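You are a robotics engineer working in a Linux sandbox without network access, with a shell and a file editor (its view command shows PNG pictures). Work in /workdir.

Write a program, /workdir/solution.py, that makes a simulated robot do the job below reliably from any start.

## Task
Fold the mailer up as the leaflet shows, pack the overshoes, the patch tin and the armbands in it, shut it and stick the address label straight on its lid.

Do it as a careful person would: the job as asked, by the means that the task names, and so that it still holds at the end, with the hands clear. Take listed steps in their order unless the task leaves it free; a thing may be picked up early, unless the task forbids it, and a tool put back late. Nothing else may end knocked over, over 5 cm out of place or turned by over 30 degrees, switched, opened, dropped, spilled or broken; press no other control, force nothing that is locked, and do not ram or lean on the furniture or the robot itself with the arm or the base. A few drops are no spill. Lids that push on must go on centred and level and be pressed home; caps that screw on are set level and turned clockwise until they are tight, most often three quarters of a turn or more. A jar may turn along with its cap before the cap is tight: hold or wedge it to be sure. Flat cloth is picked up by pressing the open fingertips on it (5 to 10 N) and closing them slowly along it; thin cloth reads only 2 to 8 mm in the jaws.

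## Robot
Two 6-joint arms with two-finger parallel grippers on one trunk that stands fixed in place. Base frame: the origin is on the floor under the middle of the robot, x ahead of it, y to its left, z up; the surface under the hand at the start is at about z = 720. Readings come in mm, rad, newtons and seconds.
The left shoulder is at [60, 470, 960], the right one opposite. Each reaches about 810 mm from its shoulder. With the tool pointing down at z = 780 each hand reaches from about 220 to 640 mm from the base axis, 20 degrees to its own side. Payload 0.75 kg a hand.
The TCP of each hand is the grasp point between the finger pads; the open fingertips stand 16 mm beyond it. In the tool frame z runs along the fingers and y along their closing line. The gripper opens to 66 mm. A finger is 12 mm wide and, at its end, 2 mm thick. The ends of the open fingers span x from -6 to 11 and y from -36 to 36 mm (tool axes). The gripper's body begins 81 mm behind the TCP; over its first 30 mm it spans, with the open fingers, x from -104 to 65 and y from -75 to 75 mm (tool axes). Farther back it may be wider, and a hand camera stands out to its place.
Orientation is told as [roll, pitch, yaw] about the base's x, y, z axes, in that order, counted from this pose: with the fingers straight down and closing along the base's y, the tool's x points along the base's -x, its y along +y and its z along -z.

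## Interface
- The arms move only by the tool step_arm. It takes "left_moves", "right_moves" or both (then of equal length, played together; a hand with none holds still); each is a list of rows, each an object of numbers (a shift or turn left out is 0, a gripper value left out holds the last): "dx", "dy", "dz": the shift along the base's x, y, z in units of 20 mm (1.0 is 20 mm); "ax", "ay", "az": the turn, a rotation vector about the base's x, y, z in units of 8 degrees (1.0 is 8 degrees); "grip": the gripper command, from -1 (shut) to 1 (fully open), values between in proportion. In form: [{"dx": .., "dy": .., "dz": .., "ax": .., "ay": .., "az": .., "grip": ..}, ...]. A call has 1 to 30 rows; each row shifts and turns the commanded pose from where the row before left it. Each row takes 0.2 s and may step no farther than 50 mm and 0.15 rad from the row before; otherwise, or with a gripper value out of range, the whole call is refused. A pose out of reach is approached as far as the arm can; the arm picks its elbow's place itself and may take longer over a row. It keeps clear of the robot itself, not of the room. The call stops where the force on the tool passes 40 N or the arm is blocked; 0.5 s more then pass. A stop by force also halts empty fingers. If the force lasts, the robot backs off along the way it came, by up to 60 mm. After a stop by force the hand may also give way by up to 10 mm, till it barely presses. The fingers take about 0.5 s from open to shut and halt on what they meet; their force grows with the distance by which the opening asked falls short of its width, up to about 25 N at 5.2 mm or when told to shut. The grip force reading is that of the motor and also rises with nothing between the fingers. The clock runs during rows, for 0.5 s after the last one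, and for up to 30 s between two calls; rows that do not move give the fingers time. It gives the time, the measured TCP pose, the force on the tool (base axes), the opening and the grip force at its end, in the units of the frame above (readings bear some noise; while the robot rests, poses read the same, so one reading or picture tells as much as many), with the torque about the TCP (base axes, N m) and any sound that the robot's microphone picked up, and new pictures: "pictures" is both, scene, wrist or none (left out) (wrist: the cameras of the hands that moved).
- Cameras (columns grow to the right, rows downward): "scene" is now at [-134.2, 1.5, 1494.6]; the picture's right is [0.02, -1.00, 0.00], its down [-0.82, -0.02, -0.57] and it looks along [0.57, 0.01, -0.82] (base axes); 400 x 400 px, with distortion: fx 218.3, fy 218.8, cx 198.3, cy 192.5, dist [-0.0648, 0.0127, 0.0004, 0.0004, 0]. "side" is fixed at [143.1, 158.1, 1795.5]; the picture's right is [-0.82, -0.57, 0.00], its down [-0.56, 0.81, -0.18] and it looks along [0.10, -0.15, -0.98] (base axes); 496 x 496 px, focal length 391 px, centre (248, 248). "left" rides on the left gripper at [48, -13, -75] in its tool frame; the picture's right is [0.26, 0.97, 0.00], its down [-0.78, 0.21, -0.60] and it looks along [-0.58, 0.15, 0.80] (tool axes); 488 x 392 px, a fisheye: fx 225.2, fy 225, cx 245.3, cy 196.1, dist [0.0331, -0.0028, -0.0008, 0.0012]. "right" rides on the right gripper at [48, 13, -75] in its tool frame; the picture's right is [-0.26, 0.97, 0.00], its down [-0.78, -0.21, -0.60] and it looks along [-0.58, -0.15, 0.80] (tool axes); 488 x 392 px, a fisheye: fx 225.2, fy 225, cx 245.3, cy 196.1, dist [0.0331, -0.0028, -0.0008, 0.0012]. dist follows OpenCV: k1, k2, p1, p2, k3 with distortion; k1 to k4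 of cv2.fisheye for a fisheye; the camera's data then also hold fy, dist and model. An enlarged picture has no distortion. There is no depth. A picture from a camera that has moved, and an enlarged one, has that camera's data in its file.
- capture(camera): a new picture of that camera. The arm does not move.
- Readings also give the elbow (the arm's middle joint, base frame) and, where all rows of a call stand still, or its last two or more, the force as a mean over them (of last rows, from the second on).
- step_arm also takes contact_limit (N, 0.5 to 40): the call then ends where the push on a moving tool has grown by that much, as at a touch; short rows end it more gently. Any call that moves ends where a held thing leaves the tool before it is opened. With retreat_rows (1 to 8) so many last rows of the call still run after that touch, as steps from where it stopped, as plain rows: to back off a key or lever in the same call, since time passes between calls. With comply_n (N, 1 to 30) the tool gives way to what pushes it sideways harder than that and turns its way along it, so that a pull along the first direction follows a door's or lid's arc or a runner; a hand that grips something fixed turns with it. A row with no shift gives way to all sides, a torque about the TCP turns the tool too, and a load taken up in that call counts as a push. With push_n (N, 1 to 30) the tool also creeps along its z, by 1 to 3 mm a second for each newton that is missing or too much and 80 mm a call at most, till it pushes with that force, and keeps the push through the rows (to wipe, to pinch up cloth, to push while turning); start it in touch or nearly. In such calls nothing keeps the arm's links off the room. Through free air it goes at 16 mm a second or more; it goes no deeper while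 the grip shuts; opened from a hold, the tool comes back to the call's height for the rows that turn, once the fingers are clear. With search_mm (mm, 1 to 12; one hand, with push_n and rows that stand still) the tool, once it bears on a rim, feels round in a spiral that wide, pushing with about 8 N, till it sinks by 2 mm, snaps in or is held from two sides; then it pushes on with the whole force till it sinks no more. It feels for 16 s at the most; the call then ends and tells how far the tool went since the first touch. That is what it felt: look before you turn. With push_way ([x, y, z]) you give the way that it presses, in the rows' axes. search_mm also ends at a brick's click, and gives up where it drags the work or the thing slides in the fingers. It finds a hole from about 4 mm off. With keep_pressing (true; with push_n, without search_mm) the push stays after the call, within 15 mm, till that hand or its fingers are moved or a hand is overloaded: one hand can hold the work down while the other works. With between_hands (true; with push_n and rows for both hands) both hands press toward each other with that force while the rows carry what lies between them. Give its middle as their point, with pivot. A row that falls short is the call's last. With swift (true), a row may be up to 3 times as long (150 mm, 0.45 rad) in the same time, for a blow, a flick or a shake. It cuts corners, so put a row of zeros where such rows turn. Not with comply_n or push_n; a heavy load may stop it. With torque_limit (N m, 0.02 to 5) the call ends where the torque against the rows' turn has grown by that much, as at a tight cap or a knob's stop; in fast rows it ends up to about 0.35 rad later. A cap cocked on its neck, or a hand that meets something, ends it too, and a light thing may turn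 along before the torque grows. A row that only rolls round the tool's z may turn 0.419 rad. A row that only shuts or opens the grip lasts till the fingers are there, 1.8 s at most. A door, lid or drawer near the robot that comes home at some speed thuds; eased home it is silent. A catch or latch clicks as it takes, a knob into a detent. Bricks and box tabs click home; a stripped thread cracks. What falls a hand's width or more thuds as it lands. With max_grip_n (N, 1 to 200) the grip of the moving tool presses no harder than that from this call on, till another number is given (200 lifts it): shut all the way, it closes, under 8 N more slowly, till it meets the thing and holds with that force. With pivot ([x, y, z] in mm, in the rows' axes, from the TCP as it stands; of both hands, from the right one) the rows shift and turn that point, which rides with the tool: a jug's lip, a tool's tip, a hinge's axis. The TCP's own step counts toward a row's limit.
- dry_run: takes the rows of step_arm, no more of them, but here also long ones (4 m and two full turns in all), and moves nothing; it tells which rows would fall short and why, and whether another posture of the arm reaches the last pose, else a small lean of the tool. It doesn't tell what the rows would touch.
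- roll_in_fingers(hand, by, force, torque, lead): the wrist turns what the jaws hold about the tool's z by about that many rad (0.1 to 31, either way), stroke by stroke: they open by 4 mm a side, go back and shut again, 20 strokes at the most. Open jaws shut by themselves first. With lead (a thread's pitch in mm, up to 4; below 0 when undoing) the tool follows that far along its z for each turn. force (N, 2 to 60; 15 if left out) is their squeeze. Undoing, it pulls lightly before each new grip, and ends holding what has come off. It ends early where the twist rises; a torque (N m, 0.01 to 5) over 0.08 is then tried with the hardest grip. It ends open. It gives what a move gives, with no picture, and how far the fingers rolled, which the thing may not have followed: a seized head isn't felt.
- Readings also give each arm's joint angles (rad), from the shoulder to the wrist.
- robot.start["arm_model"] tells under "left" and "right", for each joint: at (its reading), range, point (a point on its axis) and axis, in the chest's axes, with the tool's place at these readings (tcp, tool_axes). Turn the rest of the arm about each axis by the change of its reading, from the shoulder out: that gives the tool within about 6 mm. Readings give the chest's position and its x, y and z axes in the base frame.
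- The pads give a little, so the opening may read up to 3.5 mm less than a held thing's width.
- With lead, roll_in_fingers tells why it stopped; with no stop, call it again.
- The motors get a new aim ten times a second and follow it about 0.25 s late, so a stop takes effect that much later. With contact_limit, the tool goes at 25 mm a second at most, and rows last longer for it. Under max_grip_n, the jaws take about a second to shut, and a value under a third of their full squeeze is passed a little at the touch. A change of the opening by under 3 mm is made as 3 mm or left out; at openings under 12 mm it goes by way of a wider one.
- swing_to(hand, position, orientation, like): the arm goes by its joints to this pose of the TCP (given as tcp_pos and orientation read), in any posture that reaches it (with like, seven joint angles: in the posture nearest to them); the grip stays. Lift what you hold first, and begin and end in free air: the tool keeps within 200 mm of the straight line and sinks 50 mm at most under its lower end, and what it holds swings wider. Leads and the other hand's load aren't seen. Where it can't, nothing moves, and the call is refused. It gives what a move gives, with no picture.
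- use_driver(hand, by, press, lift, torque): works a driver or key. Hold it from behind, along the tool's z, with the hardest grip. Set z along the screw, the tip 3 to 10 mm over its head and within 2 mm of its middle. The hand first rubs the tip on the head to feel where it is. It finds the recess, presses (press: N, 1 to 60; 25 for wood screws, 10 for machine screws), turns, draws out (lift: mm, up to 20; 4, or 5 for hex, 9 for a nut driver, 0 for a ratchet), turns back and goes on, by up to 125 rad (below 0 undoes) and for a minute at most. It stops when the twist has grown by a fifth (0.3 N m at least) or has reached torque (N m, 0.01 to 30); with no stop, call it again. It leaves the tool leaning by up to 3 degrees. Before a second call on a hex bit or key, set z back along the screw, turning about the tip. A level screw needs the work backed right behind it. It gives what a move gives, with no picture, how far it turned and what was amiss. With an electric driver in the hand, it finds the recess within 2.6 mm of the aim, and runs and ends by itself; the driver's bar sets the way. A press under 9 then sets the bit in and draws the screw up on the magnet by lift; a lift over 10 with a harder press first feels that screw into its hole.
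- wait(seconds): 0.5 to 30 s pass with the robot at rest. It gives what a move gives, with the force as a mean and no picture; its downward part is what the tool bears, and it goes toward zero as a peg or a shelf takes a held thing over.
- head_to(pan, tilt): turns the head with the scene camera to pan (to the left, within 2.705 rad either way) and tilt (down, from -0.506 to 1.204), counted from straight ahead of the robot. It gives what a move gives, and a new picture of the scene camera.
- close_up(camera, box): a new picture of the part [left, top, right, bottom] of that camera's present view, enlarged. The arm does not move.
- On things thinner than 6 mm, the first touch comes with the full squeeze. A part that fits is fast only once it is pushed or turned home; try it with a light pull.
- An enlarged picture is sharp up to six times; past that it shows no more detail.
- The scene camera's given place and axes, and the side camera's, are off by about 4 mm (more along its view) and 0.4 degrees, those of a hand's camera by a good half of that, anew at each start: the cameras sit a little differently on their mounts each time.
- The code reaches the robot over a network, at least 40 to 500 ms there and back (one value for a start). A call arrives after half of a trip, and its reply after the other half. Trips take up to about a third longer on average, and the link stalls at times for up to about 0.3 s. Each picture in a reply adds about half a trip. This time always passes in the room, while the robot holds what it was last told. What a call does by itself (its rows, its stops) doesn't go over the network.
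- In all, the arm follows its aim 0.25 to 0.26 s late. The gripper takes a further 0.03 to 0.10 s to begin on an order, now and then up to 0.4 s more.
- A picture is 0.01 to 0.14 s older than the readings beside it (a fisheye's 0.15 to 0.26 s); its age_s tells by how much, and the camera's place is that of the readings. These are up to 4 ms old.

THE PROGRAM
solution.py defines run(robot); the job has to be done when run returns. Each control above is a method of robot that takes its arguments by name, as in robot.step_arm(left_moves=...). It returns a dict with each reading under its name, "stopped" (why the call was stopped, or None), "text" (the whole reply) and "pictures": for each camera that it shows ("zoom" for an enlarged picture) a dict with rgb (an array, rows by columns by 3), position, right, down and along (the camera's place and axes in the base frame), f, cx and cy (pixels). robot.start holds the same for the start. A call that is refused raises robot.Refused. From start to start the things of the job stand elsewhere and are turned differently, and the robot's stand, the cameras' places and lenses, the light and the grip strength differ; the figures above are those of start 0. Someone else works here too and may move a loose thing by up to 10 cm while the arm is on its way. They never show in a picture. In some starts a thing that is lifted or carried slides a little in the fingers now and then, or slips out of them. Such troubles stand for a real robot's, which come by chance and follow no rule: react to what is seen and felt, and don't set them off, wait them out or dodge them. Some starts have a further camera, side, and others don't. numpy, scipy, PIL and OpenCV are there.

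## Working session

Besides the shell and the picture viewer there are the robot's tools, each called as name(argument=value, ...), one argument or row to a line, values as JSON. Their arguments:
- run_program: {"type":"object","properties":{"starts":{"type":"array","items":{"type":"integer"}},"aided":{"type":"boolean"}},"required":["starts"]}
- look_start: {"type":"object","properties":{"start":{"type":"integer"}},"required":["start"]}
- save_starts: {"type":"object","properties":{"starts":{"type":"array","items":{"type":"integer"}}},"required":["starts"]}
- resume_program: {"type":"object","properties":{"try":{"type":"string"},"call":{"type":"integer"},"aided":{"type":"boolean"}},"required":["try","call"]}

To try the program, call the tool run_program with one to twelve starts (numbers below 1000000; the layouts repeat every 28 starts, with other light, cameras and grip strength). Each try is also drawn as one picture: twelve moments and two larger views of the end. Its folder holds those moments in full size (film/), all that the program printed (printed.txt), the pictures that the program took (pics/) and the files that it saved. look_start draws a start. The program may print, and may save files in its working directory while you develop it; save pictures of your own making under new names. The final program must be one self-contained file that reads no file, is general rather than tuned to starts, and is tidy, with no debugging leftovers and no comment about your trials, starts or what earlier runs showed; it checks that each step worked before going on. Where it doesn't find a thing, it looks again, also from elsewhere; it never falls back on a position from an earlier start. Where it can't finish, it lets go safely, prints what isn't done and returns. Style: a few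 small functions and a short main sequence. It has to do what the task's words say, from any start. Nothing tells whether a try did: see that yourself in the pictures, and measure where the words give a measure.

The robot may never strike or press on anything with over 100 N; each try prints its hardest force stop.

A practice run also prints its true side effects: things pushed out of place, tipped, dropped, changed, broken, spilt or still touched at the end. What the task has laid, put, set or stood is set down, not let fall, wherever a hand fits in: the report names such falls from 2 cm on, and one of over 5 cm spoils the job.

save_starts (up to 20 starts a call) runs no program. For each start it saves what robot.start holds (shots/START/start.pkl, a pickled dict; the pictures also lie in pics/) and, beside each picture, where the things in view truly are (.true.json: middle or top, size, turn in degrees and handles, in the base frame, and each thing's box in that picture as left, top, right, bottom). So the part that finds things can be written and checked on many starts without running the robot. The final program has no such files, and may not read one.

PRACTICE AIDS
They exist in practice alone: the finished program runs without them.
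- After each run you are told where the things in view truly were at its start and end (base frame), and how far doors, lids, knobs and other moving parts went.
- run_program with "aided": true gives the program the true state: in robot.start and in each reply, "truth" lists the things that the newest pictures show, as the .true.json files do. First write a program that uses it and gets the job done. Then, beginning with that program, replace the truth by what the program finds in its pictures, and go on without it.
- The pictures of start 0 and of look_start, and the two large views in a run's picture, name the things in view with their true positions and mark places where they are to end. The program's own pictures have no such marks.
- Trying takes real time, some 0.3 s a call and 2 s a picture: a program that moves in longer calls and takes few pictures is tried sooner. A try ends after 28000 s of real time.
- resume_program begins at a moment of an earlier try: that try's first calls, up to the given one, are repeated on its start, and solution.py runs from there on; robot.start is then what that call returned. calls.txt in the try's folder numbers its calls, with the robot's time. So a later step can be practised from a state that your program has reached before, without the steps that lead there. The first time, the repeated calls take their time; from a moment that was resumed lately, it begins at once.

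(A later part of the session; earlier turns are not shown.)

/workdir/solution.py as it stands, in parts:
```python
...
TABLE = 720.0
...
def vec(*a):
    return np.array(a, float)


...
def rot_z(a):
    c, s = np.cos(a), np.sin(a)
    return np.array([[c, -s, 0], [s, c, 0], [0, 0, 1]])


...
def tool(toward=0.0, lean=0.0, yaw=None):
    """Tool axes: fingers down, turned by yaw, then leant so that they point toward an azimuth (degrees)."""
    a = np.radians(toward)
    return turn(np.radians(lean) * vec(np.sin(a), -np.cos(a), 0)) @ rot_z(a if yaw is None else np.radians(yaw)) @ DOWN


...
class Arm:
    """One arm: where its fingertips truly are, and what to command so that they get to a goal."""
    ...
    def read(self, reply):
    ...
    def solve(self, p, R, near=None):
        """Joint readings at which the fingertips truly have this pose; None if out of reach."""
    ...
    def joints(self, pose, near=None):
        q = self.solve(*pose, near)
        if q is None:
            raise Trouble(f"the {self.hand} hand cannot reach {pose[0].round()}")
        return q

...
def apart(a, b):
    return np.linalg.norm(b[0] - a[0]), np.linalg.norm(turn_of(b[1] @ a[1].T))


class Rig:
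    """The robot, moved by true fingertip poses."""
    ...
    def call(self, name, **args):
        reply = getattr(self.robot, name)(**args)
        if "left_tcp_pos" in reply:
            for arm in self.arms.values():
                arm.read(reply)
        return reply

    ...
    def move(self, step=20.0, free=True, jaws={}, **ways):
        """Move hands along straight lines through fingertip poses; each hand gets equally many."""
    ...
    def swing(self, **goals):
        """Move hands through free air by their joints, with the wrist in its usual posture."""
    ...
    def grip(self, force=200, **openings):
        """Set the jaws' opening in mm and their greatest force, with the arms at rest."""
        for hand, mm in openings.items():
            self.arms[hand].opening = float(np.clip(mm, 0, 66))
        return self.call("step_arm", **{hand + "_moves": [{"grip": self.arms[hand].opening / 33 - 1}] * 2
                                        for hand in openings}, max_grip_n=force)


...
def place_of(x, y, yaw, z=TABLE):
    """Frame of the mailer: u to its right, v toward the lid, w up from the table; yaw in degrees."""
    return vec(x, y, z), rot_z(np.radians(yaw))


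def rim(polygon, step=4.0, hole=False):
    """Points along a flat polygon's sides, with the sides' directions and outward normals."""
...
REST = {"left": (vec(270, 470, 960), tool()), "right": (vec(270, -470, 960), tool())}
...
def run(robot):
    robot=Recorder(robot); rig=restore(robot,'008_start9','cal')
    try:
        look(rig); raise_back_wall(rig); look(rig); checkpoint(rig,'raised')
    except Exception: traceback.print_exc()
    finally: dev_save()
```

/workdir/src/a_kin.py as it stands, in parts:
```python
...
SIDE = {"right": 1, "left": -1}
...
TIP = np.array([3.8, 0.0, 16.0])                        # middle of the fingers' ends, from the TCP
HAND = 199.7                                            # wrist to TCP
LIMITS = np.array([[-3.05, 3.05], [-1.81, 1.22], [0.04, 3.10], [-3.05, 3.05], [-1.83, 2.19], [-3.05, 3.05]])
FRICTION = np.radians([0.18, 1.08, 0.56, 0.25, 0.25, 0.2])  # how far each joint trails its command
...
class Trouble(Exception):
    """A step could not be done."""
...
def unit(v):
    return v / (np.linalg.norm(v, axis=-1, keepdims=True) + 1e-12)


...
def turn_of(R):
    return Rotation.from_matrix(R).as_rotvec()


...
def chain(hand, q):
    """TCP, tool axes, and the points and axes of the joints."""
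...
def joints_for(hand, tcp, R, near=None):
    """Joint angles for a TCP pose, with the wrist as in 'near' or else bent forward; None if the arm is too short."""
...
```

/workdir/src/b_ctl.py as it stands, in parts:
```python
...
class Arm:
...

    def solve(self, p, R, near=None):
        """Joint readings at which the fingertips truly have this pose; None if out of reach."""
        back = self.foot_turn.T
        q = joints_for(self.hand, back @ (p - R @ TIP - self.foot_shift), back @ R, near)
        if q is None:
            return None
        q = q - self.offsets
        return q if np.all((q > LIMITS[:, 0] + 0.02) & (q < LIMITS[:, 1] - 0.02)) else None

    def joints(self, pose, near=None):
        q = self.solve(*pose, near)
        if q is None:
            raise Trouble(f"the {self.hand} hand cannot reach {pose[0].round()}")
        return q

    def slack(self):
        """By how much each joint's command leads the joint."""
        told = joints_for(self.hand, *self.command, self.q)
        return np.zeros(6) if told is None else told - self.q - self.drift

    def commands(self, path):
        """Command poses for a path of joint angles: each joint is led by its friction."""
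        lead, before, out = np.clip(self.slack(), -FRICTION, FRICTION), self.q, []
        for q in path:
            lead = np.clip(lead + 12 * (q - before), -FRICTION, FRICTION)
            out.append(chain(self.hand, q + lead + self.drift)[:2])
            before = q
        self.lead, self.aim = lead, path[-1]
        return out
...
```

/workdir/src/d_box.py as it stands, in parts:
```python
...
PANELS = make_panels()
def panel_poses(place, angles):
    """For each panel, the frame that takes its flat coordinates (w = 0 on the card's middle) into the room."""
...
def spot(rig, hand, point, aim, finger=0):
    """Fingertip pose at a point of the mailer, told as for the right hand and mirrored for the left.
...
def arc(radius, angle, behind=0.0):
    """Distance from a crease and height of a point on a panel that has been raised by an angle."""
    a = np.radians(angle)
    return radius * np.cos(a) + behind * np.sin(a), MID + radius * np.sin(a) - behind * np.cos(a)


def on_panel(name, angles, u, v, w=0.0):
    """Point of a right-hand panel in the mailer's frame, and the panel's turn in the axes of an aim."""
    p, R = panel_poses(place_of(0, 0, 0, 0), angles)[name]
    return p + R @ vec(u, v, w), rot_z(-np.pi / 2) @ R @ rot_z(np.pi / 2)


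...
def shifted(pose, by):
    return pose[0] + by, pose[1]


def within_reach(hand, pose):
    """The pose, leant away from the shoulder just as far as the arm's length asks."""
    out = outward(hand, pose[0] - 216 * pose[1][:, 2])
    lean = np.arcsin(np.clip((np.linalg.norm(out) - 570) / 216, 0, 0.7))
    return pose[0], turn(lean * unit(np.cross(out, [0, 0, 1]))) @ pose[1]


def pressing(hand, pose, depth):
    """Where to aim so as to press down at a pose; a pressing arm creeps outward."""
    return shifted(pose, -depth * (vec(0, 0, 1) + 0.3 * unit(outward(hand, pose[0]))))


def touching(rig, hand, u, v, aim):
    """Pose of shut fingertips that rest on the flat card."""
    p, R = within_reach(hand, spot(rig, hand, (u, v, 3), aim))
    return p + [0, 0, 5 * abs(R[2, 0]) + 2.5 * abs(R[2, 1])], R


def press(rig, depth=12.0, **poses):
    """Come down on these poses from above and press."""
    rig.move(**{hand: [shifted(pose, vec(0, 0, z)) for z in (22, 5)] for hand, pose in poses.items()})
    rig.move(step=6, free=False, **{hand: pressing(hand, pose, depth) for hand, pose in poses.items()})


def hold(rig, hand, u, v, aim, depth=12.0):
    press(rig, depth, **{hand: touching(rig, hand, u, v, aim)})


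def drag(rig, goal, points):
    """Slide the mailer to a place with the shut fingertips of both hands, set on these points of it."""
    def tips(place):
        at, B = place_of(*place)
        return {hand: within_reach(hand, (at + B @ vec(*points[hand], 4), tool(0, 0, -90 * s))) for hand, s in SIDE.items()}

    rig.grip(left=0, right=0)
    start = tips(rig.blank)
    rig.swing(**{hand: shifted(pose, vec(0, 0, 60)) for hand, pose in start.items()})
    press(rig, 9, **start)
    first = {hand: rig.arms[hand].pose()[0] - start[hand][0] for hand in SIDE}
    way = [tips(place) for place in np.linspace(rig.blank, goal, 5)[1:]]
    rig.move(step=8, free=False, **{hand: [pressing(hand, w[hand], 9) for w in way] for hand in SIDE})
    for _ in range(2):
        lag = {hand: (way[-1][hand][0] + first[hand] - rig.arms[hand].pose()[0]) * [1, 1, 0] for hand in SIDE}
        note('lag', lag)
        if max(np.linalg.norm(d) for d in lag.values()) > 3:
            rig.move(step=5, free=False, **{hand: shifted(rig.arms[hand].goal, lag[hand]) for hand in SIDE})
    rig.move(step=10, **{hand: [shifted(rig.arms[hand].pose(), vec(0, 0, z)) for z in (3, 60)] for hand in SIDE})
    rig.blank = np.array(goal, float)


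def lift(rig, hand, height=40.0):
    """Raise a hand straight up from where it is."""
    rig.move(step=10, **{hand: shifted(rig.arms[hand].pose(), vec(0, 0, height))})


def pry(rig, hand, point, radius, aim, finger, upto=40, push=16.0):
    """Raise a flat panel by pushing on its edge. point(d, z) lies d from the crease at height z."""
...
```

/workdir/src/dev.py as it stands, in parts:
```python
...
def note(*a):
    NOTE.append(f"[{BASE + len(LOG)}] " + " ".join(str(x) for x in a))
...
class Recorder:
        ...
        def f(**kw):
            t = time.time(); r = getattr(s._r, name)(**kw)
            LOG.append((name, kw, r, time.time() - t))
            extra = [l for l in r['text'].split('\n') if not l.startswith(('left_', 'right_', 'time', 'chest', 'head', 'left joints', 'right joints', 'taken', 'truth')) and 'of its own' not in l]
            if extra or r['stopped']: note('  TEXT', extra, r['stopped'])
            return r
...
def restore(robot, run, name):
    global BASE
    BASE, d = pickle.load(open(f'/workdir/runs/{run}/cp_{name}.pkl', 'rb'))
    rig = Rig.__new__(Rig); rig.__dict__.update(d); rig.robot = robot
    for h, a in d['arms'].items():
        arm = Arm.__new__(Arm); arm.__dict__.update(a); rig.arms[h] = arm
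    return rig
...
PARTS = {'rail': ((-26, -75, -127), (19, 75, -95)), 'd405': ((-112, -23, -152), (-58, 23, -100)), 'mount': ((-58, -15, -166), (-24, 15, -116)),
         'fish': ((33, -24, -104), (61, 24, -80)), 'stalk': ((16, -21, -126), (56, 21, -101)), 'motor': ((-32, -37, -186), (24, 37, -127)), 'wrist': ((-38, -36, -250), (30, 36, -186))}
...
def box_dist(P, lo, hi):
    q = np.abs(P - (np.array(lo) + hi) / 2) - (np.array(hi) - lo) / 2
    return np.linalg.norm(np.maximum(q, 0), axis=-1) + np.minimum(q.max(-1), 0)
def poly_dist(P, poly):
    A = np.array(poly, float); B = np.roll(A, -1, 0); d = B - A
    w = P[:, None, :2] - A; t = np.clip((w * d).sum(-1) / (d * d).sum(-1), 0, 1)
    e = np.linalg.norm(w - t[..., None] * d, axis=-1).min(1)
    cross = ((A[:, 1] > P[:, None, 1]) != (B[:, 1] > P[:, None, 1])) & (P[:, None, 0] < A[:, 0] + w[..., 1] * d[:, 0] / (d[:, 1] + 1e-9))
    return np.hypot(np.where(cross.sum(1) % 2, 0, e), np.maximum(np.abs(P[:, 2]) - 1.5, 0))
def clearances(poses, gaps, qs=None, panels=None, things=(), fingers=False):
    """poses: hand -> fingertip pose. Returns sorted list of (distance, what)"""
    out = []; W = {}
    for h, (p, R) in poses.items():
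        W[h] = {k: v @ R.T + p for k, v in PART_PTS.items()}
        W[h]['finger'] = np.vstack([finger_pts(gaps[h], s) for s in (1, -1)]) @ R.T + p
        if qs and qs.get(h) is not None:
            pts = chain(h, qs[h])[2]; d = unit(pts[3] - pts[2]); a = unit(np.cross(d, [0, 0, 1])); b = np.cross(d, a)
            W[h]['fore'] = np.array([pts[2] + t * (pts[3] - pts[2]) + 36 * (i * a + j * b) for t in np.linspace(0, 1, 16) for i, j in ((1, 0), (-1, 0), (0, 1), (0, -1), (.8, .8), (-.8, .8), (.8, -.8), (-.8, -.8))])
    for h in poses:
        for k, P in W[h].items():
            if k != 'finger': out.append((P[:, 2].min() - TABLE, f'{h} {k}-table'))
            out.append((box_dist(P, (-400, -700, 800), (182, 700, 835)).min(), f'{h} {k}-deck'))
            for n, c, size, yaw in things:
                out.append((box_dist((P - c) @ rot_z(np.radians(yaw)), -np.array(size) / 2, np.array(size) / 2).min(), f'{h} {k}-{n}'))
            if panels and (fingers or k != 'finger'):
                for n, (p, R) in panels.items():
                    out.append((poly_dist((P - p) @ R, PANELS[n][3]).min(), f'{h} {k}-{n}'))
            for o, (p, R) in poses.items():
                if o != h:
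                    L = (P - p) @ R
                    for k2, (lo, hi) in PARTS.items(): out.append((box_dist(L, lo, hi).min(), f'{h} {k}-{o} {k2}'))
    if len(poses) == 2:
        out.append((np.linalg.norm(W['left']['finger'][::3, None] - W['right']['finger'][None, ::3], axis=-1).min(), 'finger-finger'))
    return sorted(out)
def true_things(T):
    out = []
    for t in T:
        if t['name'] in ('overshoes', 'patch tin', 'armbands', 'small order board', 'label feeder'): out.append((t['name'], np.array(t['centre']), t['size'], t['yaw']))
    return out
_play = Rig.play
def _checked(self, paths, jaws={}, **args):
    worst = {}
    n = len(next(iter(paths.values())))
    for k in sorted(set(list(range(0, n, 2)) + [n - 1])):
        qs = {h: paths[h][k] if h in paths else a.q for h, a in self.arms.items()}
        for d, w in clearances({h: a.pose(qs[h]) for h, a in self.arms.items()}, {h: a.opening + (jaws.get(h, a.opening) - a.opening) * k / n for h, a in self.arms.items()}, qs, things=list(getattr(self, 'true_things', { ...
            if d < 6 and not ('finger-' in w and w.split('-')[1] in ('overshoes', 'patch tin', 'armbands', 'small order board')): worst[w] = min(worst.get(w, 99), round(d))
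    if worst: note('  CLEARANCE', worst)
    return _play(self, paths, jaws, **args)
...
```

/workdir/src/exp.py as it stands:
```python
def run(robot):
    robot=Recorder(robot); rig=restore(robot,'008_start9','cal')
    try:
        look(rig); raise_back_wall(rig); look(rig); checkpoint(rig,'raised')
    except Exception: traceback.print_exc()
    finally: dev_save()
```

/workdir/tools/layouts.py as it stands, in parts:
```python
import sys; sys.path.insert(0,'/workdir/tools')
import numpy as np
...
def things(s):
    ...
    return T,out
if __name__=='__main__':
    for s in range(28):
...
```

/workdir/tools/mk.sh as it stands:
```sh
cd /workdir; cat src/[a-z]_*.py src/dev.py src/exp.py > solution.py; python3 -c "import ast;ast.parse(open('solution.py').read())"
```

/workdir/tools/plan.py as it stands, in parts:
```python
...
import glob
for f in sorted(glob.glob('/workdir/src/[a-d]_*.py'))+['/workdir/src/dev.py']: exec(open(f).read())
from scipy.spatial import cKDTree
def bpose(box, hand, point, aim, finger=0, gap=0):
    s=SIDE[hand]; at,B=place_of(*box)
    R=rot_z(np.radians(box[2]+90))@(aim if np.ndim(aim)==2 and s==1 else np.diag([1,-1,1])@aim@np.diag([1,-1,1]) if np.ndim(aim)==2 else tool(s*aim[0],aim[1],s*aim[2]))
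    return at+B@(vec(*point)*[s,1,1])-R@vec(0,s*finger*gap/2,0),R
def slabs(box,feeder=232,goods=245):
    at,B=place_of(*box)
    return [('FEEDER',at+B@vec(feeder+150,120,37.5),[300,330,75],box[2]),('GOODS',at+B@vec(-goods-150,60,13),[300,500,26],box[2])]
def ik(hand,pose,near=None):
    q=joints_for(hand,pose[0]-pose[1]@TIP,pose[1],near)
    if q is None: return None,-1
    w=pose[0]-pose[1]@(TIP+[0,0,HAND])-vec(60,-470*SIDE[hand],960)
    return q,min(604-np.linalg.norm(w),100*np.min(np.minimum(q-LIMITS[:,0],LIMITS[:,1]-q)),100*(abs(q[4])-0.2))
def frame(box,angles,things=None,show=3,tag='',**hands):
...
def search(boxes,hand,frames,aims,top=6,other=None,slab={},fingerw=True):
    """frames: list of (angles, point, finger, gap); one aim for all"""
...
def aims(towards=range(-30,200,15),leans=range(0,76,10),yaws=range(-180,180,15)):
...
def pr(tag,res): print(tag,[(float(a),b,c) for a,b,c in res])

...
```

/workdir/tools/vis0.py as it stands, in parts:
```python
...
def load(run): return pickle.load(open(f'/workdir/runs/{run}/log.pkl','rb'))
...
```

```bash
cd /workdir; python3 - <<'E'
s=open('src/d_box.py').read()
a=s.index("def hold(rig"); b=s.index("def drag(rig")
s=s[:a]+'''def backed(pose, mm):
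    return shifted(pose, -mm * pose[1][:, 2])


def leave(rig, hand, mm=70.0):
    """Draw a hand back along its fingers and take it aside."""
    rig.move(step=15, **{hand: backed(rig.arms[hand].pose(), mm)})
    rig.swing(**{hand: within_reach(hand, spot(rig, hand, (265, -40, 200), (0, 0, 60)))})


def hold(rig, hand, u, v, aim, depth=12.0):
    """Press the card to the table with shut fingertips."""
    pose = touching(rig, hand, u, v, aim)
    rig.grip(**{hand: 0})
    rig.swing(**{hand: shifted(backed(pose, 50), vec(0, 0, 70))})
    press(rig, depth, **{hand: pose})


'''+s[b:]
s=s.replace("    rig.swing(**{hand: shifted(pose, vec(0, 0, 60)) for hand, pose in start.items()})","    rig.swing(**{hand: shifted(pose, vec(0, 0, 100)) for hand, pose in start.items()})")
open('src/d_box.py','w').write(s)
E
cat > src/e_fold.py <<'E'
# ---------------------------------------------------------------- folding

def raise_back_wall(rig):
    """Pry the lid's left wing up, take it in the jaws and stand the back wall up by it."""
    def left(*args):
        return spot(rig, "left", *args)

    def wing(back, fold, depth=25):
        p, R = on_panel("right wing", {"back": back, "right wing": fold}, 82.3 + depth, 178)
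        return left(p, R @ rot_z(np.radians(back / 10)) @ tool(90, 90, 0))

    rig.grip(left=66)
    rig.swing(left=left((145, 180, 70), (90, 12, 0), -1))
    hold(rig, "right", 30, 180, (70, 33, 70))
    look(rig)
    pry(rig, "left", lambda d, z: (82.3 + d, 180, z), 53.3, (90, 12, 0), -1)
    rig.move(left=[left((135, 180, 45), (90, 25, 0), -1), left((152, 180, 15), (90, 55, 0), -1)])
    look(rig)
    rig.move(left=left((148, 178, 4), (90, 55, 0), -1))
    rig.move(step=8, free=False, left=left((104, 178, 3), (90, 55, 0), -1))
    lift(rig, "right")
    hold(rig, "right", 20, -5, (0, 10, -90))
    look(rig)
    rig.move(step=5, free=False, jaws={"left": 14}, left=wing(0, 44))
    rig.grip(left=0)
    rig.move(step=10, free=False, left=[wing(b, 44 - 0.8 * b) for b in range(10, 81, 10)])
    rig.call("wait", seconds=8)
    rig.move(step=10, free=False, left=[wing(65, -10), wing(50, 0)])
    rig.grip(left=25)
    rig.angles["back"] = 38
    rig.move(left=wing(50, 3, 85))
    leave(rig, "left", 10)
    leave(rig, "right")


def on_wall(rig, wall, angle, u, radius, aim):
    """Pose of the left fingertips on the outer face of the front or back wall."""
    v = (54 + radius) * (1 if wall == "back" else -1)
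    return spot(rig, "left", on_panel(wall, {wall: angle}, u, v, -5)[0], aim)


def set_crease(rig, wall, way):
    """With the right hand on the right side, push a wall far over and keep it there, so that it will stand upright."""
    lift(rig, "right", 25)
    hold(rig, "right", 152, -20, (30, 40, 75), 16)
    rig.move(step=10, free=False, left=way[1:])
    for depth in (22, 25):
        rig.move(step=4, free=False, left=shifted(way[-1], vec(0, 0, -depth)))
        rig.call("wait", seconds=5)
        rep(rig, depth, 'left')
    rig.move(step=12, free=False, left=way[::-1])
    rig.angles[wall] = 88


def crease_back_wall(rig):
    way = [on_wall(rig, "back", *w) for w in (
        (45, 60, 125, (95, 68, 95)), (70, 55, 105, (105, 65, 110)), (90, 55, 90, (110, 58, 120)), (105, 55, 78, (108, 53, 120)),
        (128, 50, 64, (105, 48, 120)), (140, 45, 64, (102, 40, 120)), (153, 40, 64, (100, 34, 120)))]
    outside = on_wall(rig, "back", 28, 165, 135, (90, 64, 90))
    rig.grip(left=0)
    rig.swing(left=shifted(outside, vec(0, 0, 40)))
    hold(rig, "right", 0, -30, (15, 38, 90), 14)
    look(rig)
    rig.move(step=10, left=[outside, on_wall(rig, "back", 28, 62, 135, (90, 64, 90))])
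    rig.move(step=10, free=False, left=way[:4] + way[2::-1])
    rep(rig,'pass1')
    set_crease(rig, "back", way)
    leave(rig, "left", 120)
    leave(rig, "right")


def crease_front_wall(rig):
    def edge(d, z):
        return spot(rig, "left", (32, -54 - d, z), (0, 10, -90), -1)

    rig.grip(left=66)
    rig.swing(left=edge(60, 110))
    hold(rig, "right", 45, -15, (90, 25, 180))
    look(rig)
    pry(rig, "left", lambda d, z: (32, -54 - d, z), 62.7, (0, 10, -90), -1)
    rep(rig,'pried','left',-1)
    rig.move(left=[edge(60, 45), edge(72, 30), edge(72, 8)])
    look(rig)
    rig.move(step=6, free=False, left=[edge(*vec(*arc(63, a)) - (4, 14)) for a in (25, 40, 55, 70, 85)])
    rep(rig,'up','left',-1)
    rig.move(left=[edge(30, 50), edge(55, 55), edge(55, 85)])
    look(rig)
    way = [on_wall(rig, "front", a, 35, r, (15, lean, -70)) for a, r, lean in (
        (30, 75, 25), (55, 55, 25), (75, 52, 25), (100, 52, 25), (125, 54, 25), (140, 56, 25), (153, 58, 25))]
    rig.move(jaws={"left": 0}, left=[shifted(way[0], vec(0, 0, 45)), way[0]])
    set_crease(rig, "front", way)
    leave(rig, "left", 60)


EAR_WAYS = {
    "back": ((-32, 44, 40, (98, 44, 180)), (20, 42, 38, (85, 44, 180)), (60, 40, 26, (45, 45, 170)), (100, 39, 20, (25, 40, 180)),
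             (130, 39, 20, (12, 36, 180)), (165, 39, 20, (5, 35, 180))),
    "front": tuple((a, 39, 22, (0, 10, 110)) for a in (-45, 0, 35, 70, 100, 130, 165))}


def fold_ear(rig, hand, wall):
    """Swing an ear round its crease until it nearly meets its wall, and keep it there for a while."""
    name, sign = f"right {wall} ear", 1 if wall == "back" else -1
    way = [spot(rig, hand, on_panel(name, {wall: 90, name: a}, 90 + r, sign * (54 + z), -6)[0], aim) for a, r, z, aim in EAR_WAYS[wall]]
    rig.swing(**{hand: backed(way[0], 110)})
    rig.move(step=15, **{hand: way[0]})
    rig.move(step=8, free=False, **{hand: way[1:]})
    rig.call("wait", seconds=6)
    rep(rig,name,hand)
    rig.move(step=10, **{hand: way[-2]})
    rig.angles[f"{hand} {wall} ear"] = 90
    leave(rig, hand, 110)
    look(rig)


def fold_ears(rig):
    for hand in ("left", "right"):
        if hand == "right":
            leave(rig, "right")
            hold(rig, "left", 152, -20, (30, 40, 75), 16)
        look(rig)
        for wall in ("back", "front"):
            fold_ear(rig, hand, wall)
    leave(rig, "left")
E
python3 - <<'E'
s=open('/workdir/src/dev.py').read()
s=s.replace("qs, things=list(getattr(self, 'true_things', {}).values()))[:3]:","qs, panels=panel_poses(place_of(*self.blank), self.angles) if hasattr(self,'angles') and self.blank is not None else None, things=list(getattr(self, 'true_things', {}).values()))[:3]:")
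s=s.replace("    if worst: note('  CLEARANCE', worst)","""    for h, P in paths.items():
        m = min(abs(q[4]) for q in P)
        if m < 0.15: worst[h + ' q5'] = round(m, 2)
    if worst: note('  CLEAR', caller(), {k.replace('right','R').replace('left','L'): v for k, v in worst.items()})""")
s=s.replace("_play = Rig.play","""def caller():
    st = [f for f in traceback.extract_stack() if f.name not in ('caller', '_checked', 'move', 'swing', 'run', '<module>', 'settle', 'one', 'f')]
    return '>'.join(f'{f.name}:{f.lineno}' for f in st[-2:] if 'solution' in f.filename or 'sol' in f.filename)
_play = Rig.play""")
open('/workdir/src/dev.py','w').write(s)
E
cat > tools/fake.py <<'E'
"""offline check of the moves: python3 tools/fake.py 'code using rig' layouts..."""
import sys,pickle,subprocess,collections,multiprocessing
subprocess.run('sh /workdir/tools/mk.sh',shell=True,cwd='/workdir')
src=open('/workdir/solution.py').read(); exec(compile(src,'/workdir/solution.py','exec'))
sys.path.insert(0,'/workdir/tools'); from layouts import things as lay_things, rect
def _play(self,paths,jaws={},**a):
    for h,P in paths.items():
        arm=self.arms[h]; arm.q=arm.aim=P[-1]; p,R=arm.pose()
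        if p[2]<TABLE+3:
            q=arm.solve(vec(p[0],p[1],TABLE+3),R,arm.q)
            if q is not None: arm.q=q
        self.rows+=len(P)/len(paths)
    for h,mm in jaws.items(): self.arms[h].opening=self.arms[h].gap=mm
Arm.learn=lambda s:None
def _call(s,name,**k):
    for a in s.arms.values(): a.gap=a.opening
    s.rows+=k.get('seconds',0)*5+4
Rig.call=_call
def look(rig,*a,**k): pass
def rep(*a,**k): pass
def checkpoint(*a): pass
def one(arg):
    code,s=arg; NOTE.clear()
    class R: start=pickle.load(open(f'/workdir/shots/{s}/start.pkl','rb'))
    rig=Rig(R); T,o=lay_things(s); rig.true_things=o; rig.angles={}; rig.rows=0; rig.T=T
    rig.blank=vec(*T['mailer']['centre'][:2],T['mailer']['yaw'])
    for h,a in rig.arms.items(): a.q=a.aim=a.joints(REST[h]); a.goal=REST[h]
    try: exec(code,globals(),{'rig':rig,'s':s})
    except Trouble as e: note('  CLEAR',caller_of(e),{'TROUBLE '+str(e)[:30]:-99})
    return s,list(NOTE),rig.rows/5
def caller_of(e): return '>'.join(f'{f.name}:{f.lineno}' for f in [f for f in traceback.extract_tb(e.__traceback__) if f.name not in('move','swing','joints','<dictcomp>','<module>','one')][-2:])
if __name__=='__main__':
    L=[int(x) for x in sys.argv[2:]] or range(28)
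    with multiprocessing.Pool() as P: res=P.map(one,[(sys.argv[1],s) for s in L])
    W=collections.defaultdict(lambda:collections.defaultdict(list))
    for s,notes,t in res:
        for n in notes:
            if 'CLEAR' in n:
                head,d=n.split('CLEAR ')[1].split(' {',1)
                for k,v in eval('{'+d).items(): W[head][k].append((v,s))
    for head,d in W.items(): print(head,'; '.join(f"{k} {min(v)[0]}@{min(v)[1]}x{len({s for _,s in v})}" for k,v in d.items()))
    print('time',round(max(t for _,_,t in res)))
E
cat >> src/dev.py <<'E'
def obstacles(rig):
    out = []
    for n in ('small order board', 'label feeder'):
        _, c, size, yaw = rig.true_things[n]
        P = np.array([[1, 1], [1, -1], [-1, -1], [-1, 1]]) * np.array(size[:2]) / 2 @ rot_z(np.radians(yaw))[:2, :2].T + c[:2]
        out.append(rim(P, 5.0)[0][:, :2])
    return out
def place_at(rig, x):
    board, feeder = obstacles(rig)
    def edge(P, s):
        d = np.maximum(np.abs(P[:, 0] - x) - 55, 0)
        return (s * P[:, 1] + 1.5 * d).min() * s
    hi, lo = edge(board, 1) - 226, edge(feeder, -1) + 226
    m = min(45, (hi - lo) / 2)
    return vec(x, np.clip(0, lo + m, hi - m), -90)
E
nproc; time python3 tools/fake.py "rig.blank=place_at(rig,378); rig.angles={'back':38}; crease_back_wall(rig); crease_front_wall(rig); fold_ears(rig)"
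```

```text
2
crease_back_wall:783>leave:668 R rail-deck -1@0x25
hold:677>press:659 TROUBLE the right hand cannot reach [3 -99@0x5
crease_front_wall:794>pry:714 L fish-R rail 2@1x21; R rail-L fish 3@1x21
crease_front_wall:798 L fish-R rail -4@1x21; R rail-L fish -2@1x21
crease_front_wall:800 L fish-R rail -1@1x21; R rail-L fish 1@1x21
crease_front_wall:804 TROUBLE the left hand cannot reach [25 -99@1x21
crease_back_wall:778 TROUBLE the left hand cannot reach [55 -99@3x2
time 81
real	1m33.049s
user	2m39.660s
sys	0m1.680s
```

```bash
cd /workdir; python3 - <<'E'
s=open('src/b_ctl.py').read()
a=s.index("    def solve(self"); b=s.index("    def slack(self)")
s=s[:a]+'''    def solve(self, p, R, near=None):
        """Joint readings that put the fingertips here, leant a little where the joints ask for it; None if out of reach."""
        back = self.foot_turn.T
        q = joints_for(self.hand, back @ (p - R @ TIP - self.foot_shift), back @ R)
        if q is not None:
            q = q - self.offsets
            if np.all((q > LIMITS[0]) & (q < LIMITS[1])) and (near is None or np.abs(q - near).max() < 1.5):
                return q
        if near is None:
            out = unit((p - vec(60, -470 * SIDE[self.hand], 0)) * [1, 1, 0])
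            near = q if q is not None else self.solve(p - 40 * out, R)

        def misfit(q):
            at, axes = self.pose(q)
            return np.r_[at - p, 10 * turn_of(axes @ R.T), 0.3 * (q - near)]

        if near is not None:
            fit = least_squares(misfit, np.clip(near, LIMITS[0] + 1e-3, LIMITS[1] - 1e-3), bounds=LIMITS, x_scale=0.1, max_nfev=25)
            if np.linalg.norm(fit.fun[:3]) < 1 and np.linalg.norm(fit.fun[3:6]) < 5:
                return fit.x

    def joints(self, pose, near=None):
        q = self.solve(*pose, near)
        if q is None:
            raise Trouble(f"the {self.hand} hand cannot reach {pose[0].round()}")
        return q

'''+s[b:]
open('src/b_ctl.py','w').write(s)
s=open('src/a_kin.py').read()
s=s.replace("LIMITS = np.array([[-3.05, 3.05], [-1.81, 1.22], [0.04, 3.10], [-3.05, 3.05], [-1.83, 2.19], [-3.05, 3.05]])",
"LIMITS = np.array([[-3.0, -1.75, 0.36, -3.0, 0.2, -3.0], [3.0, 1.18, 3.05, 3.0, 2.14, 3.0]])")
open('src/a_kin.py','w').write(s)
E
python3 - <<'E'
exec(open('/workdir/src/a_kin.py').read())
for q3 in (0.2,0.3,0.36,0.45,0.55,0.65):
    p=chain('right',[0,0.5,q3,0,1,0])[2]; print(q3,np.linalg.norm(p[3]-p[0]))
E
grep -n "LIMITS" tools/*.py src/*.py | cut -c1-120
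```

```text
0.2 605.9406570944433
0.3 605.1440287092134
0.36 603.9398154286001
0.45 601.1149953640203
0.55 596.5493728202341
0.65 590.492840215127
tools/plan.py:17:    return q,min(604-np.linalg.norm(w),100*np.min(np.minimum(q-LIMITS[:,0],LIMITS[:,1]-q)),100*(abs(q[4
src/a_kin.py:14:LIMITS = np.array([[-3.0, -1.75, 0.36, -3.0, 0.2, -3.0], [3.0, 1.18, 3.05, 3.0, 2.14, 3.0]])
src/b_ctl.py:44:            if np.all((q > LIMITS[0]) & (q < LIMITS[1])) and (near is None or np.abs(q - near).max() < 1
src/b_ctl.py:55:            fit = least_squares(misfit, np.clip(near, LIMITS[0] + 1e-3, LIMITS[1] - 1e-3), bounds=LIMITS
```

```bash
cd /workdir; sed -i 's/-1.75, 0.36,/-1.75, 0.7,/' src/a_kin.py; python3 - <<'E'
import re
s=open('src/d_box.py').read()
a=s.index("def within_reach"); b=s.index("def pressing")
s=s[:a]+s[b:]
s=s.replace("p, R = within_reach(hand, spot(rig, hand, (u, v, 3), aim))","p, R = spot(rig, hand, (u, v, 3), aim)")
s=s.replace("within_reach(hand, (at + B @ vec(*points[hand], 4), tool(0, 0, -90 * s)))","(at + B @ vec(*points[hand], 4), tool(0, 0, -90 * s))")
a=s.index("def leave"); b=s.index("def hold")
s=s[:a]+'''def leave(rig, hand, back=0.0, up=0.0):
    """Draw a hand back along its fingers and upward, and take it aside."""
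    rig.move(step=15, **{hand: shifted(backed(rig.arms[hand].pose(), back), vec(0, 0, up))})
    rig.swing(**{hand: spot(rig, hand, (265, -40, 200), (0, 0, 60))})


'''+s[b:]
open('src/d_box.py','w').write(s)
s=open('src/e_fold.py').read()
s=s.replace('leave(rig, "right")','leave(rig, "right", 20, 80)').replace('leave(rig, "left")','leave(rig, "left", 20, 80)').replace('leave(rig, "left", 60)','leave(rig, "left", 0, 90)').replace('leave(rig, "left", 10)','leave(rig, "left", 20, 30)')
s=s.replace("(32, -54 - d, z)","(42, -54 - d, z)").replace('45, -15, (90, 25, 180)','50, -12, (90, 30, 180)')
a=s.index("EAR_WAYS"); b=s.index("def fold_ears")
s=s[:a]+'''# for each push: the wall, and points of the fingertips' way (the ear's angle, distance from its crease, height, aim)
EAR_PUSHES = (
    ("back", ((-35, 44, 38, (100, 44, 180)), (15, 42, 38, (100, 44, 180)), (50, 40, 38, (95, 45, 180)), (95, 40, 36, (95, 46, 180)))),
    ("back", ((15, 46, 24, (28, 42, 170)), (60, 40, 22, (28, 42, 170)), (100, 39, 20, (22, 40, 180)), (130, 39, 20, (12, 36, 180)),
              (165, 39, 20, (5, 35, 180)))),
    ("front", tuple((a, 39, 22, (0, 10, 110)) for a in (-45, 0, 35, 70, 100, 130, 165))))


def push_ear(rig, hand, wall, way):
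    """Swing an ear round its crease and keep it there for a while."""
    name, sign = f"right {wall} ear", 1 if wall == "back" else -1
    poses = [spot(rig, hand, on_panel(name, {wall: 90, name: a}, 90 + r, sign * (54 + z), -6)[0], aim) for a, r, z, aim in way]
    rig.swing(**{hand: shifted(backed(poses[0], 40), vec(0, 0, 70))})
    rig.move(step=15, **{hand: poses[0]})
    rig.move(step=8, free=False, **{hand: poses[1:]})
    rig.call("wait", seconds=6)
    rep(rig,name,hand)
    rig.move(step=10, **{hand: [pose for pose, w in zip(poses, way) if w[0] > 0.5 * way[-1][0] - 35][-2::-1]})
    rig.angles[f"{hand} {wall} ear"] = 0.55 * way[-1][0]
    leave(rig, hand, 70, 40)
    look(rig)


'''+s[b:]
s=s.replace('''        for wall in ("back", "front"):
            fold_ear(rig, hand, wall)''','''        for wall, way in EAR_PUSHES:
            push_ear(rig, hand, wall, way)''')
open('src/e_fold.py','w').write(s)
s=open('src/dev.py').read()
a=s.index("    for h in poses:\n        for k, P in W[h]"); b=s.index("    if len(poses) == 2:")
s=s[:a]+'''    pc = {n: (p + R @ vec(*np.mean(PANELS[n][3], 0), 0), np.linalg.norm(np.array(PANELS[n][3]) - np.mean(PANELS[n][3], 0), axis=1).max()) for n, (p, R) in (panels or {}).items()}
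    for h in (only or poses):
        for k, P in W[h].items():
            m = P.mean(0); rad = np.linalg.norm(P - m, axis=1).max() + far
            if k != 'finger': out.append((P[:, 2].min() - TABLE, f'{h} {k}-table'))
            if m[0] - rad < 182 and m[2] - rad < 835: out.append((box_dist(P, (-400, -700, 800), (182, 700, 835)).min(), f'{h} {k}-deck'))
            for n, c, size, yaw in things:
                if P[:, 2].min() < c[2] + size[2] / 2 + far and np.linalg.norm(m - c) < rad + np.linalg.norm(size) / 2:
                    out.append((box_dist((P - c) @ rot_z(np.radians(yaw)), -np.array(size) / 2, np.array(size) / 2).min(), f'{h} {k}-{n}'))
            if panels and (fingers or k != 'finger'):
                for n, (p, R) in panels.items():
                    if np.linalg.norm(m - pc[n][0]) < rad + pc[n][1]:
                        L = (P - p) @ R; L = L[np.abs(L[:, 2]) < far + 2]
                        if len(L): out.append((poly_dist(L, PANELS[n][3]).min(), f'{h} {k}-{n}'))
            for o, (p, R) in poses.items():
                if o != h and np.linalg.norm(m - p + 125 * R[:, 2]) < rad + 135:
                    L = (P - p) @ R
                    for k2, (lo, hi) in PARTS.items(): out.append((box_dist(L, lo, hi).min(), f'{h} {k}-{o} {k2}'))
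'''+s[b:].replace("    if len(poses) == 2:","    if len(poses) == 2 and np.linalg.norm(poses['left'][0] - poses['right'][0]) < 200:",1)
s=s.replace("things=(), fingers=False):","things=(), fingers=False, only=None, far=30):")
s=s.replace("things=list(getattr(self, 'true_things', {}).values()))[:3]:","things=list(getattr(self, 'true_things', {}).values()), only=list(paths), far=8, fingers=FINGERS and caller().endswith('swing'))[:3]:")
s=s.replace("def caller():\n    st = [f for f in traceback.extract_stack() if f.name not in ('caller', '_checked', 'move', 'swing', 'run', '<module>', 'settle', 'one', 'f')]\n    return '>'.join(f'{f.name}:{f.lineno}' for f in st[-2:] if 'solution' in f.filename or 'sol' in f.filename)",
"""FINGERS = True
def caller():
    import sys
    f = sys._getframe(2); st = []; sw = f.f_code.co_name == 'swing'
    while f:
        if f.f_code.co_name not in ('_checked', 'move', 'swing', 'run', '<module>', 'settle', 'one', 'f') and 'sol' in f.f_code.co_filename: st.append(f'{f.f_code.co_name}:{f.f_lineno}')
        f = f.f_back
    return '<'.join(st[:2]) + (' swing' if sw else '')""")
s=s.replace("    worst = {}\n    n = len(next","    worst = {}; who = caller()\n    n = len(next").replace("FINGERS and caller().endswith('swing')","who.endswith('swing')").replace("note('  CLEAR', caller(),","note('  CLEAR', who,")
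s=s.replace("""        m = min(abs(q[4]) for q in P)
        if m < 0.15: worst[h + ' q5'] = round(m, 2)""","""        m = min(abs(q[4]) for q in P)
        if m < 0.15: worst[h + ' q5'] = round(float(m), 2)""")
s+='''
_joints = Arm.joints
def _joints2(self, pose, near=None):
    q = _joints(self, pose, near); e = np.degrees(apart(self.pose(q), pose)[1])
    if e > 6: note('  CLEAR', caller(), {self.hand[0].upper() + ' leant': -round(e)})
    return q
Arm.joints = _joints2
'''
open('src/dev.py','w').write(s)
E
sed -i "s/note('  CLEAR',caller_of(e),/note('  CLEAR',caller_of(e),/; s/or range(28)/or [0,3,9,12,20,27]/" tools/fake.py
time python3 tools/fake.py "rig.blank=place_at(rig,378); rig.angles={'back':38}; crease_back_wall(rig); crease_front_wall(rig); fold_ears(rig)"; grep -n "^def crease_back\|^def push_ear\|^def crease_front\|^def set_crease\|^def fold_ears" solution.py
```

```text
press:664<hold:682 R leant -6@0x1
crease_front_wall:809 L finger-deck -1@0x6; L rail-deck -17@9x6; L fish-deck -4@0x6
set_crease:765<crease_front_wall:810 L rail-deck -17@12x6; L fish-deck 4@0x4; L stalk-deck 5@0x3
set_crease:770<crease_front_wall:810 L rail-deck -17@9x6; L fish-deck -4@0x6; L stalk-deck 0@0x5
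leave:673<crease_front_wall:811 L rail-deck -14@0x6; L fish-deck 1@0x6; L finger-deck 6@0x2
push_ear:828<fold_ears:844 L fish-L wing 1@3x6; R fish-R wing 1@27x6; L leant -10@3x2; L rail-L wing 0@3x2; L stalk-L wing 5@3x2; R rail-label feeder -15@12x4; R leant -9@27x1; R rail-R wing 2@27x1
push_ear:831<fold_ears:844 L fish-L wing 0@3x6; R fish-R wing 0@27x6; L leant -10@3x2; L rail-L wing 2@3x2; R rail-label feeder -15@12x4; R leant -9@27x1; R rail-R wing 3@27x1
press:663<hold:682 R fish-R wing 6@3x5
leave:673<push_ear:833 L leant -7@3x2; R rail-label feeder -4@9x3
push_ear:827<fold_ears:844 R rail-label feeder 0@9x3
crease_back_wall:783 L leant -7@20x1
time 259
761:def set_crease(rig, wall, way):
774:def crease_back_wall(rig):
791:def crease_front_wall(rig):
822:def push_ear(rig, hand, wall, way):
837:def fold_ears(rig):
real	0m9.038s
user	0m16.856s
sys	0m0.281s
```

```bash
cd /workdir; python3 - <<'E'
s=open('tools/plan.py').read()
s=s.replace("min(604-np.linalg.norm(w),100*np.min(np.minimum(q-LIMITS[:,0],LIMITS[:,1]-q)),100*(abs(q[4])-0.2))","min(604-np.linalg.norm(w),5+100*np.min(np.minimum(q-LIMITS[0],LIMITS[1]-q)[[0,1,3,4,5]]))")
open('tools/plan.py','w').write(s)
E
cat > /tmp/p1.py <<'E'
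exec(open('/workdir/tools/plan.py').read())
sys.path.insert(0,'/workdir/tools'); from layouts import things as LT
class Rg: pass
for x in (290,300,315):
  row=[]
  for s in range(28):
    r=Rg(); r.true_things=LT(s)[1]; board,feeder=obstacles(r)
    hi=(board[:,1]+2.5*np.maximum(np.abs(board[:,0]-x)-55,0)).min()-226-22
    lo=-(-feeder[:,1]+2.5*np.maximum(np.abs(feeder[:,0]-x-50)-60,0)).min()
    row.append((int(hi-lo),s,int(hi),int(lo+295)))
  print(x,sorted(row)[:9], min(r[2] for r in row), max(r[3] for r in row))
boxes=[(297,-60,-90),(297,100,-90)]
def ear(name,e,r,z,b=88):
    a={'back':b,'front':88,'right '+name+' ear':e}
    return a,on_panel('right '+name+' ear',a,90+r,(54+z)*(1 if name=='back' else -1),-6)[0],0,0
A=aims(range(-45,136,15),range(10,71,10),range(-180,180,15))
for e in (-25,20,60,100,150):
    pr(f'back ear {e}',search(boxes,'right',[ear('back',e,40,30)],A,top=6,fingerw=True,slab={'feeder':285}))
E
time python3 /tmp/p1.py
```

```text
290 [(243, 9, 39, 91), (261, 5, 117, 150), (264, 13, 23, 53), (273, 11, 21, 42), (282, 12, 99, 112), (290, 16, -6, -1), (297, 3, -49, -52), (306, 10, 9, -2), (327, 25, 132, 100)] -49 150
300 [(219, 9, 15, 91), (255, 12, 74, 113), (255, 13, 21, 60), (261, 5, 117, 151), (268, 11, 21, 47), (276, 16, -19, 0), (289, 3, -57, -52), (296, 10, 2, 0), (314, 6, 144, 124)] -57 151
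315 [(217, 9, 13, 91), (234, 12, 55, 116), (245, 13, 18, 67), (258, 11, 21, 57), (260, 5, 117, 151), (274, 16, -19, 0), (278, 3, -68, -52), (282, 6, 114, 127), (284, 10, -5, 5)] -68 151
back ear -25 [(23.4, (135, 40, 105), 'ik1'), (23.3, (120, 50, 90), 'finger1'), (21.5, (120, 50, 75), 'finger1'), (20.7, (120, 50, 105), 'finger0'), (20.4, (120, 50, 60), 'finger1'), (20.3, (135, 40, 120), 'panel1')]
back ear 20 [(29.1, (120, 50, 75), 'FEEDER0'), (25.4, (135, 50, 90), 'ik1'), (23.3, (120, 50, 60), 'panel0'), (22.9, (135, 50, 0), 'table0'), (22.8, (90, 50, 90), 'FEEDER0'), (22.6, (105, 50, 75), 'panel0')]
back ear 60 [(24.2, (75, 50, 15), 'FEEDER0'), (23.5, (75, 50, 0), 'FEEDER0'), (23.0, (90, 50, 30), 'panel0'), (22.8, (90, 50, 15), 'FEEDER0'), (20.8, (75, 50, 30), 'panel0'), (20.4, (75, 50, 45), 'panel0')]
back ear 100 [(20.5, (75, 50, -15), 'panel0'), (18.0, (75, 60, 120), 'panel0'), (16.8, (15, 30, -30), 'deck0'), (16.6, (75, 50, 0), 'panel0'), (16.2, (90, 50, 0), 'panel0'), (15.5, (0, 30, -30), 'deck0')]
back ear 150 [(11.3, (0, 30, 120), 'panel0'), (11.2, (0, 30, -120), 'panel0'), (10.9, (0, 30, 90), 'panel0'), (10.3, (30, 40, 75), 'deck0'), (9.8, (15, 30, 120), 'panel0'), (9.7, (-15, 30, -120), 'panel0')]
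real	0m17.798s
user	0m17.396s
sys	0m0.161s
```

```bash
cd /workdir; cat >> tools/plan.py <<'E'
def score(boxes,hand,fr,aim,things,other=None):
    angles,point,finger,gap=fr; worst=(99,'')
    for box in boxes:
        p,R=bpose(box,hand,point,aim,finger,gap); q,m=ik(hand,(p,R))
        poses={hand:(p,R)}; gaps={hand:gap}
        if other:
            o='left' if hand=='right' else 'right'; poses[o]=bpose(box,o,*other); gaps[o]=0
        c=clearances(poses,gaps,{hand:q},panel_poses(place_of(*box),angles),things(box),only=[hand],far=20)
        c=[x for x in c if not ('finger-' in x[1] and 'finger-finger' not in x[1] and 'deck' not in x[1] and 'FEEDER' not in x[1] and 'GOODS' not in x[1])]
        worst=min(worst,c[0],(m,'ik'))
    return worst
def chain_search(boxes,hand,frames,aim,things=slabs,other=None,cap=15,pen=0.06):
    """greedy: each frame's aim is refined from the one before"""
    out=[]
    for fr in frames:
        start=np.array(aim,float); f=lambda a: min(cap,score(boxes,hand,fr,tuple(a),things,other)[0])-pen*np.linalg.norm((a-start)*[.7,1,.7])
        best=start.copy(); fb=f(best)
        for st in (12,6,3):
            for _ in range(6):
                cands=[best+st*np.array(d)*[1.3,.6,1.3] for d in itertools.product((-1,0,1),repeat=3) if 0<sum(map(abs,d))<3]
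                v=[f(c) for c in cands]; k=int(np.argmax(v))
                if v[k]<=fb+.05: break
                best,fb=cands[k],v[k]
        aim=tuple(int(round(x)) for x in best); sc=score(boxes,hand,fr,aim,things,other); print('  ',np.round(fr[1]),aim,round(sc[0],1),sc[1]); out.append(aim)
    return out
E
cat > /tmp/p1.py <<'E'
exec(open('/workdir/tools/plan.py').read())
def ear(name,e,r,z,b=88):
    a={'back':b,'front':88,'right '+name+' ear':e}
    return a,on_panel('right '+name+' ear',a,90+r,(54+z)*(1 if name=='back' else -1),-6)[0],0,0
for boxes in ([(378,-80,-90),(378,90,-90)],):
  chain_search(boxes,'right',[ear('back',e,r,z) for e,r,z in ((-30,44,38),(0,44,38),(30,43,38),(60,42,38),(90,41,36),(120,40,32),(145,40,30),(165,40,30))],(120,30,85),things=lambda b:slabs(b,feeder=236))
E
time python3 /tmp/p1.py
```

```text
   [125.  83.  39.] (120, 34, 89) 15.0 right fish-FEEDER
   [134.  61.  39.] (128, 30, 89) 13.9 right rail-right wing
   [130.  39.  40.] (136, 41, 101) 10.9 right fish-FEEDER
   [116.  22.  41.] (136, 48, 85) 9.8 right rail-right wing
   [96. 14. 39.] (124, 59, 73) 10.4 right rail-right wing
   [75. 17. 35.] (108, 61, 57) 4.5 right motor-FEEDER
   [61. 27. 32.] (100, 61, 49) 4.4 right rail-right wing
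   [53. 39. 32.] (80, 61, 14) 8.4 right mount-right wing
real	0m7.288s
user	0m6.895s
sys	0m0.128s
```

```bash
cd /workdir; cat > /tmp/p1.py <<'E'
exec(open('/workdir/tools/plan.py').read())
def ear(name,e,r,z,b=88):
    a={'back':b,'front':88,'right '+name+' ear':e}
    return a,on_panel('right '+name+' ear',a,90+r,(54+z)*(1 if name=='back' else -1),-6)[0],0,0
F=[ear('back',e,r,z) for e,r,z in ((-30,44,38),(0,44,38),(30,43,38),(60,42,38),(90,41,38),(120,40,36),(145,40,32),(165,40,30))]
boxes=[(378,-80,-90),(378,90,-90)]
for a in ((85,60,10),(85,60,60)): 
  print(a); chain_search(boxes,'right',F[::-1],a,things=lambda b:slabs(b,feeder=238),pen=0.03)
E
time python3 /tmp/p1.py
```

```text
(85, 60, 10)
   [53. 39. 32.] (77, 58, -2) 10.0 right mount-right wing
   [61. 27. 34.] (65, 53, -33) 9.4 right fish-right front ear
   [75. 18. 39.] (73, 53, -25) 15.4 right rail-right wing
   [96. 14. 41.] (73, 37, -17) 15.3 ik
   [116.  22.  41.] (65, 30, -9) 15.9 ik
   [130.  39.  40.] (61, 26, 3) 16.7 ik
   [134.  61.  39.] (61, 31, 26) 15.4 right rail-right wing
   [125.  83.  39.] (61, 38, 42) 10.2 ik
(85, 60, 60)
   [53. 39. 32.] (62, 58, 56) 9.8 right rail-right wing
   [61. 27. 34.] (70, 60, 64) 14.1 right rail-right front ear
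   [75. 18. 39.] (70, 60, 64) 17.8 right fish-right front ear
   [96. 14. 41.] (66, 49, 52) 15.0 ik
   [116.  22.  41.] (74, 36, 52) 14.5 right d405-right wing
   [130.  39.  40.] (90, 29, 36) 13.3 right rail-FEEDER
   [134.  61.  39.] (71, 31, 36) 15.5 right rail-FEEDER
   [125.  83.  39.] (110, 31, 91) 15.4 right rail-right wing
real	0m14.440s
user	0m14.310s
sys	0m0.052s
```

```bash
cd /workdir; python3 - <<'E'
s=open('src/e_fold.py').read()
a=s.index("# for each push"); b=s.index("def push_ear")
s=s[:a]+'''# the fingertips' way round an ear: its angle, their distance from its crease, their height and their aim
EAR_WAYS = {
    "back": ((-35, 44, 38, (115, 32, 88)), (0, 44, 38, (105, 31, 60)), (30, 43, 38, (92, 30, 38)), (60, 42, 38, (88, 39, 40)),
             (90, 41, 38, (86, 50, 50)), (120, 40, 34, (82, 60, 60)), (145, 40, 32, (78, 61, 60)), (168, 40, 30, (72, 61, 56))),
    "front": tuple((a, 39, 28, (0, 3, 180)) for a in (-40, 0, 35, 70, 100, 130, 168))}


'''+s[b:]
s=s.replace("def push_ear(rig, hand, wall, way):","def fold_ear(rig, hand, wall):").replace("for a, r, z, aim in way]\n    rig.swing","for a, r, z, aim in EAR_WAYS[wall]]\n    rig.swing")
s=s.replace('''[pose for pose, w in zip(poses, way) if w[0] > 0.5 * way[-1][0] - 35][-2::-1]''','poses[-2:-6:-1]').replace("0.55 * way[-1][0]","90").replace("leave(rig, hand, 70, 40)","leave(rig, hand, 20, 60)")
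s=s.replace('''        for wall, way in EAR_PUSHES:
            push_ear(rig, hand, wall, way)''','''        for wall in EAR_WAYS:
            fold_ear(rig, hand, wall)''')
s=s.replace("def on_wall(rig, wall, angle, u, radius, aim):","def on_wall(rig, wall, angle, u, radius, aim, finger=0):").replace("u, v, -5)[0], aim)","u, v, -5)[0], aim, finger)")
a=s.index("    rig.move(left=[edge(30, 50)"); b=s.index('    set_crease(rig, "front", way)')
s=s[:a]+'''    rig.move(left=[edge(30, 45), edge(60, 35)])
    rig.grip(left=34)
    look(rig)
    way = [on_wall(rig, "front", a, 42, r, (5, lean, -85), -1) for a, r, lean in (
        (35, 66, 10), (55, 55, 12), (75, 52, 15), (100, 52, 20), (125, 54, 25), (140, 56, 28), (153, 58, 28))]
    rig.move(left=way[0])
'''+s[b:]
open('src/e_fold.py','w').write(s)
E
time python3 tools/fake.py "rig.blank=place_at(rig,378); rig.angles={'back':38}; crease_back_wall(rig); crease_front_wall(rig); fold_ears(rig)" 0 3 9 12 20 27; grep -n "^def crease_back\|^def fold_ear\|^def crease_front\|^def set_crease" solution.py
```

```text
press:664<hold:682 R leant -6@0x1
fold_ear:828<fold_ears:844 L d405-L wing 0@0x6; R d405-R wing 0@0x6; R rail-label feeder 2@12x1
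fold_ear:831<fold_ears:844 L d405-L wing 0@0x6; R d405-R wing 0@0x6; R rail-label feeder 4@12x1
press:663<hold:682 R fish-R wing 6@3x5
crease_back_wall:783 L leant -7@20x1
time 218
761:def set_crease(rig, wall, way):
774:def crease_back_wall(rig):
791:def crease_front_wall(rig):
822:def fold_ear(rig, hand, wall):
837:def fold_ears(rig):
real	0m8.374s
user	0m15.060s
sys	0m0.254s
```

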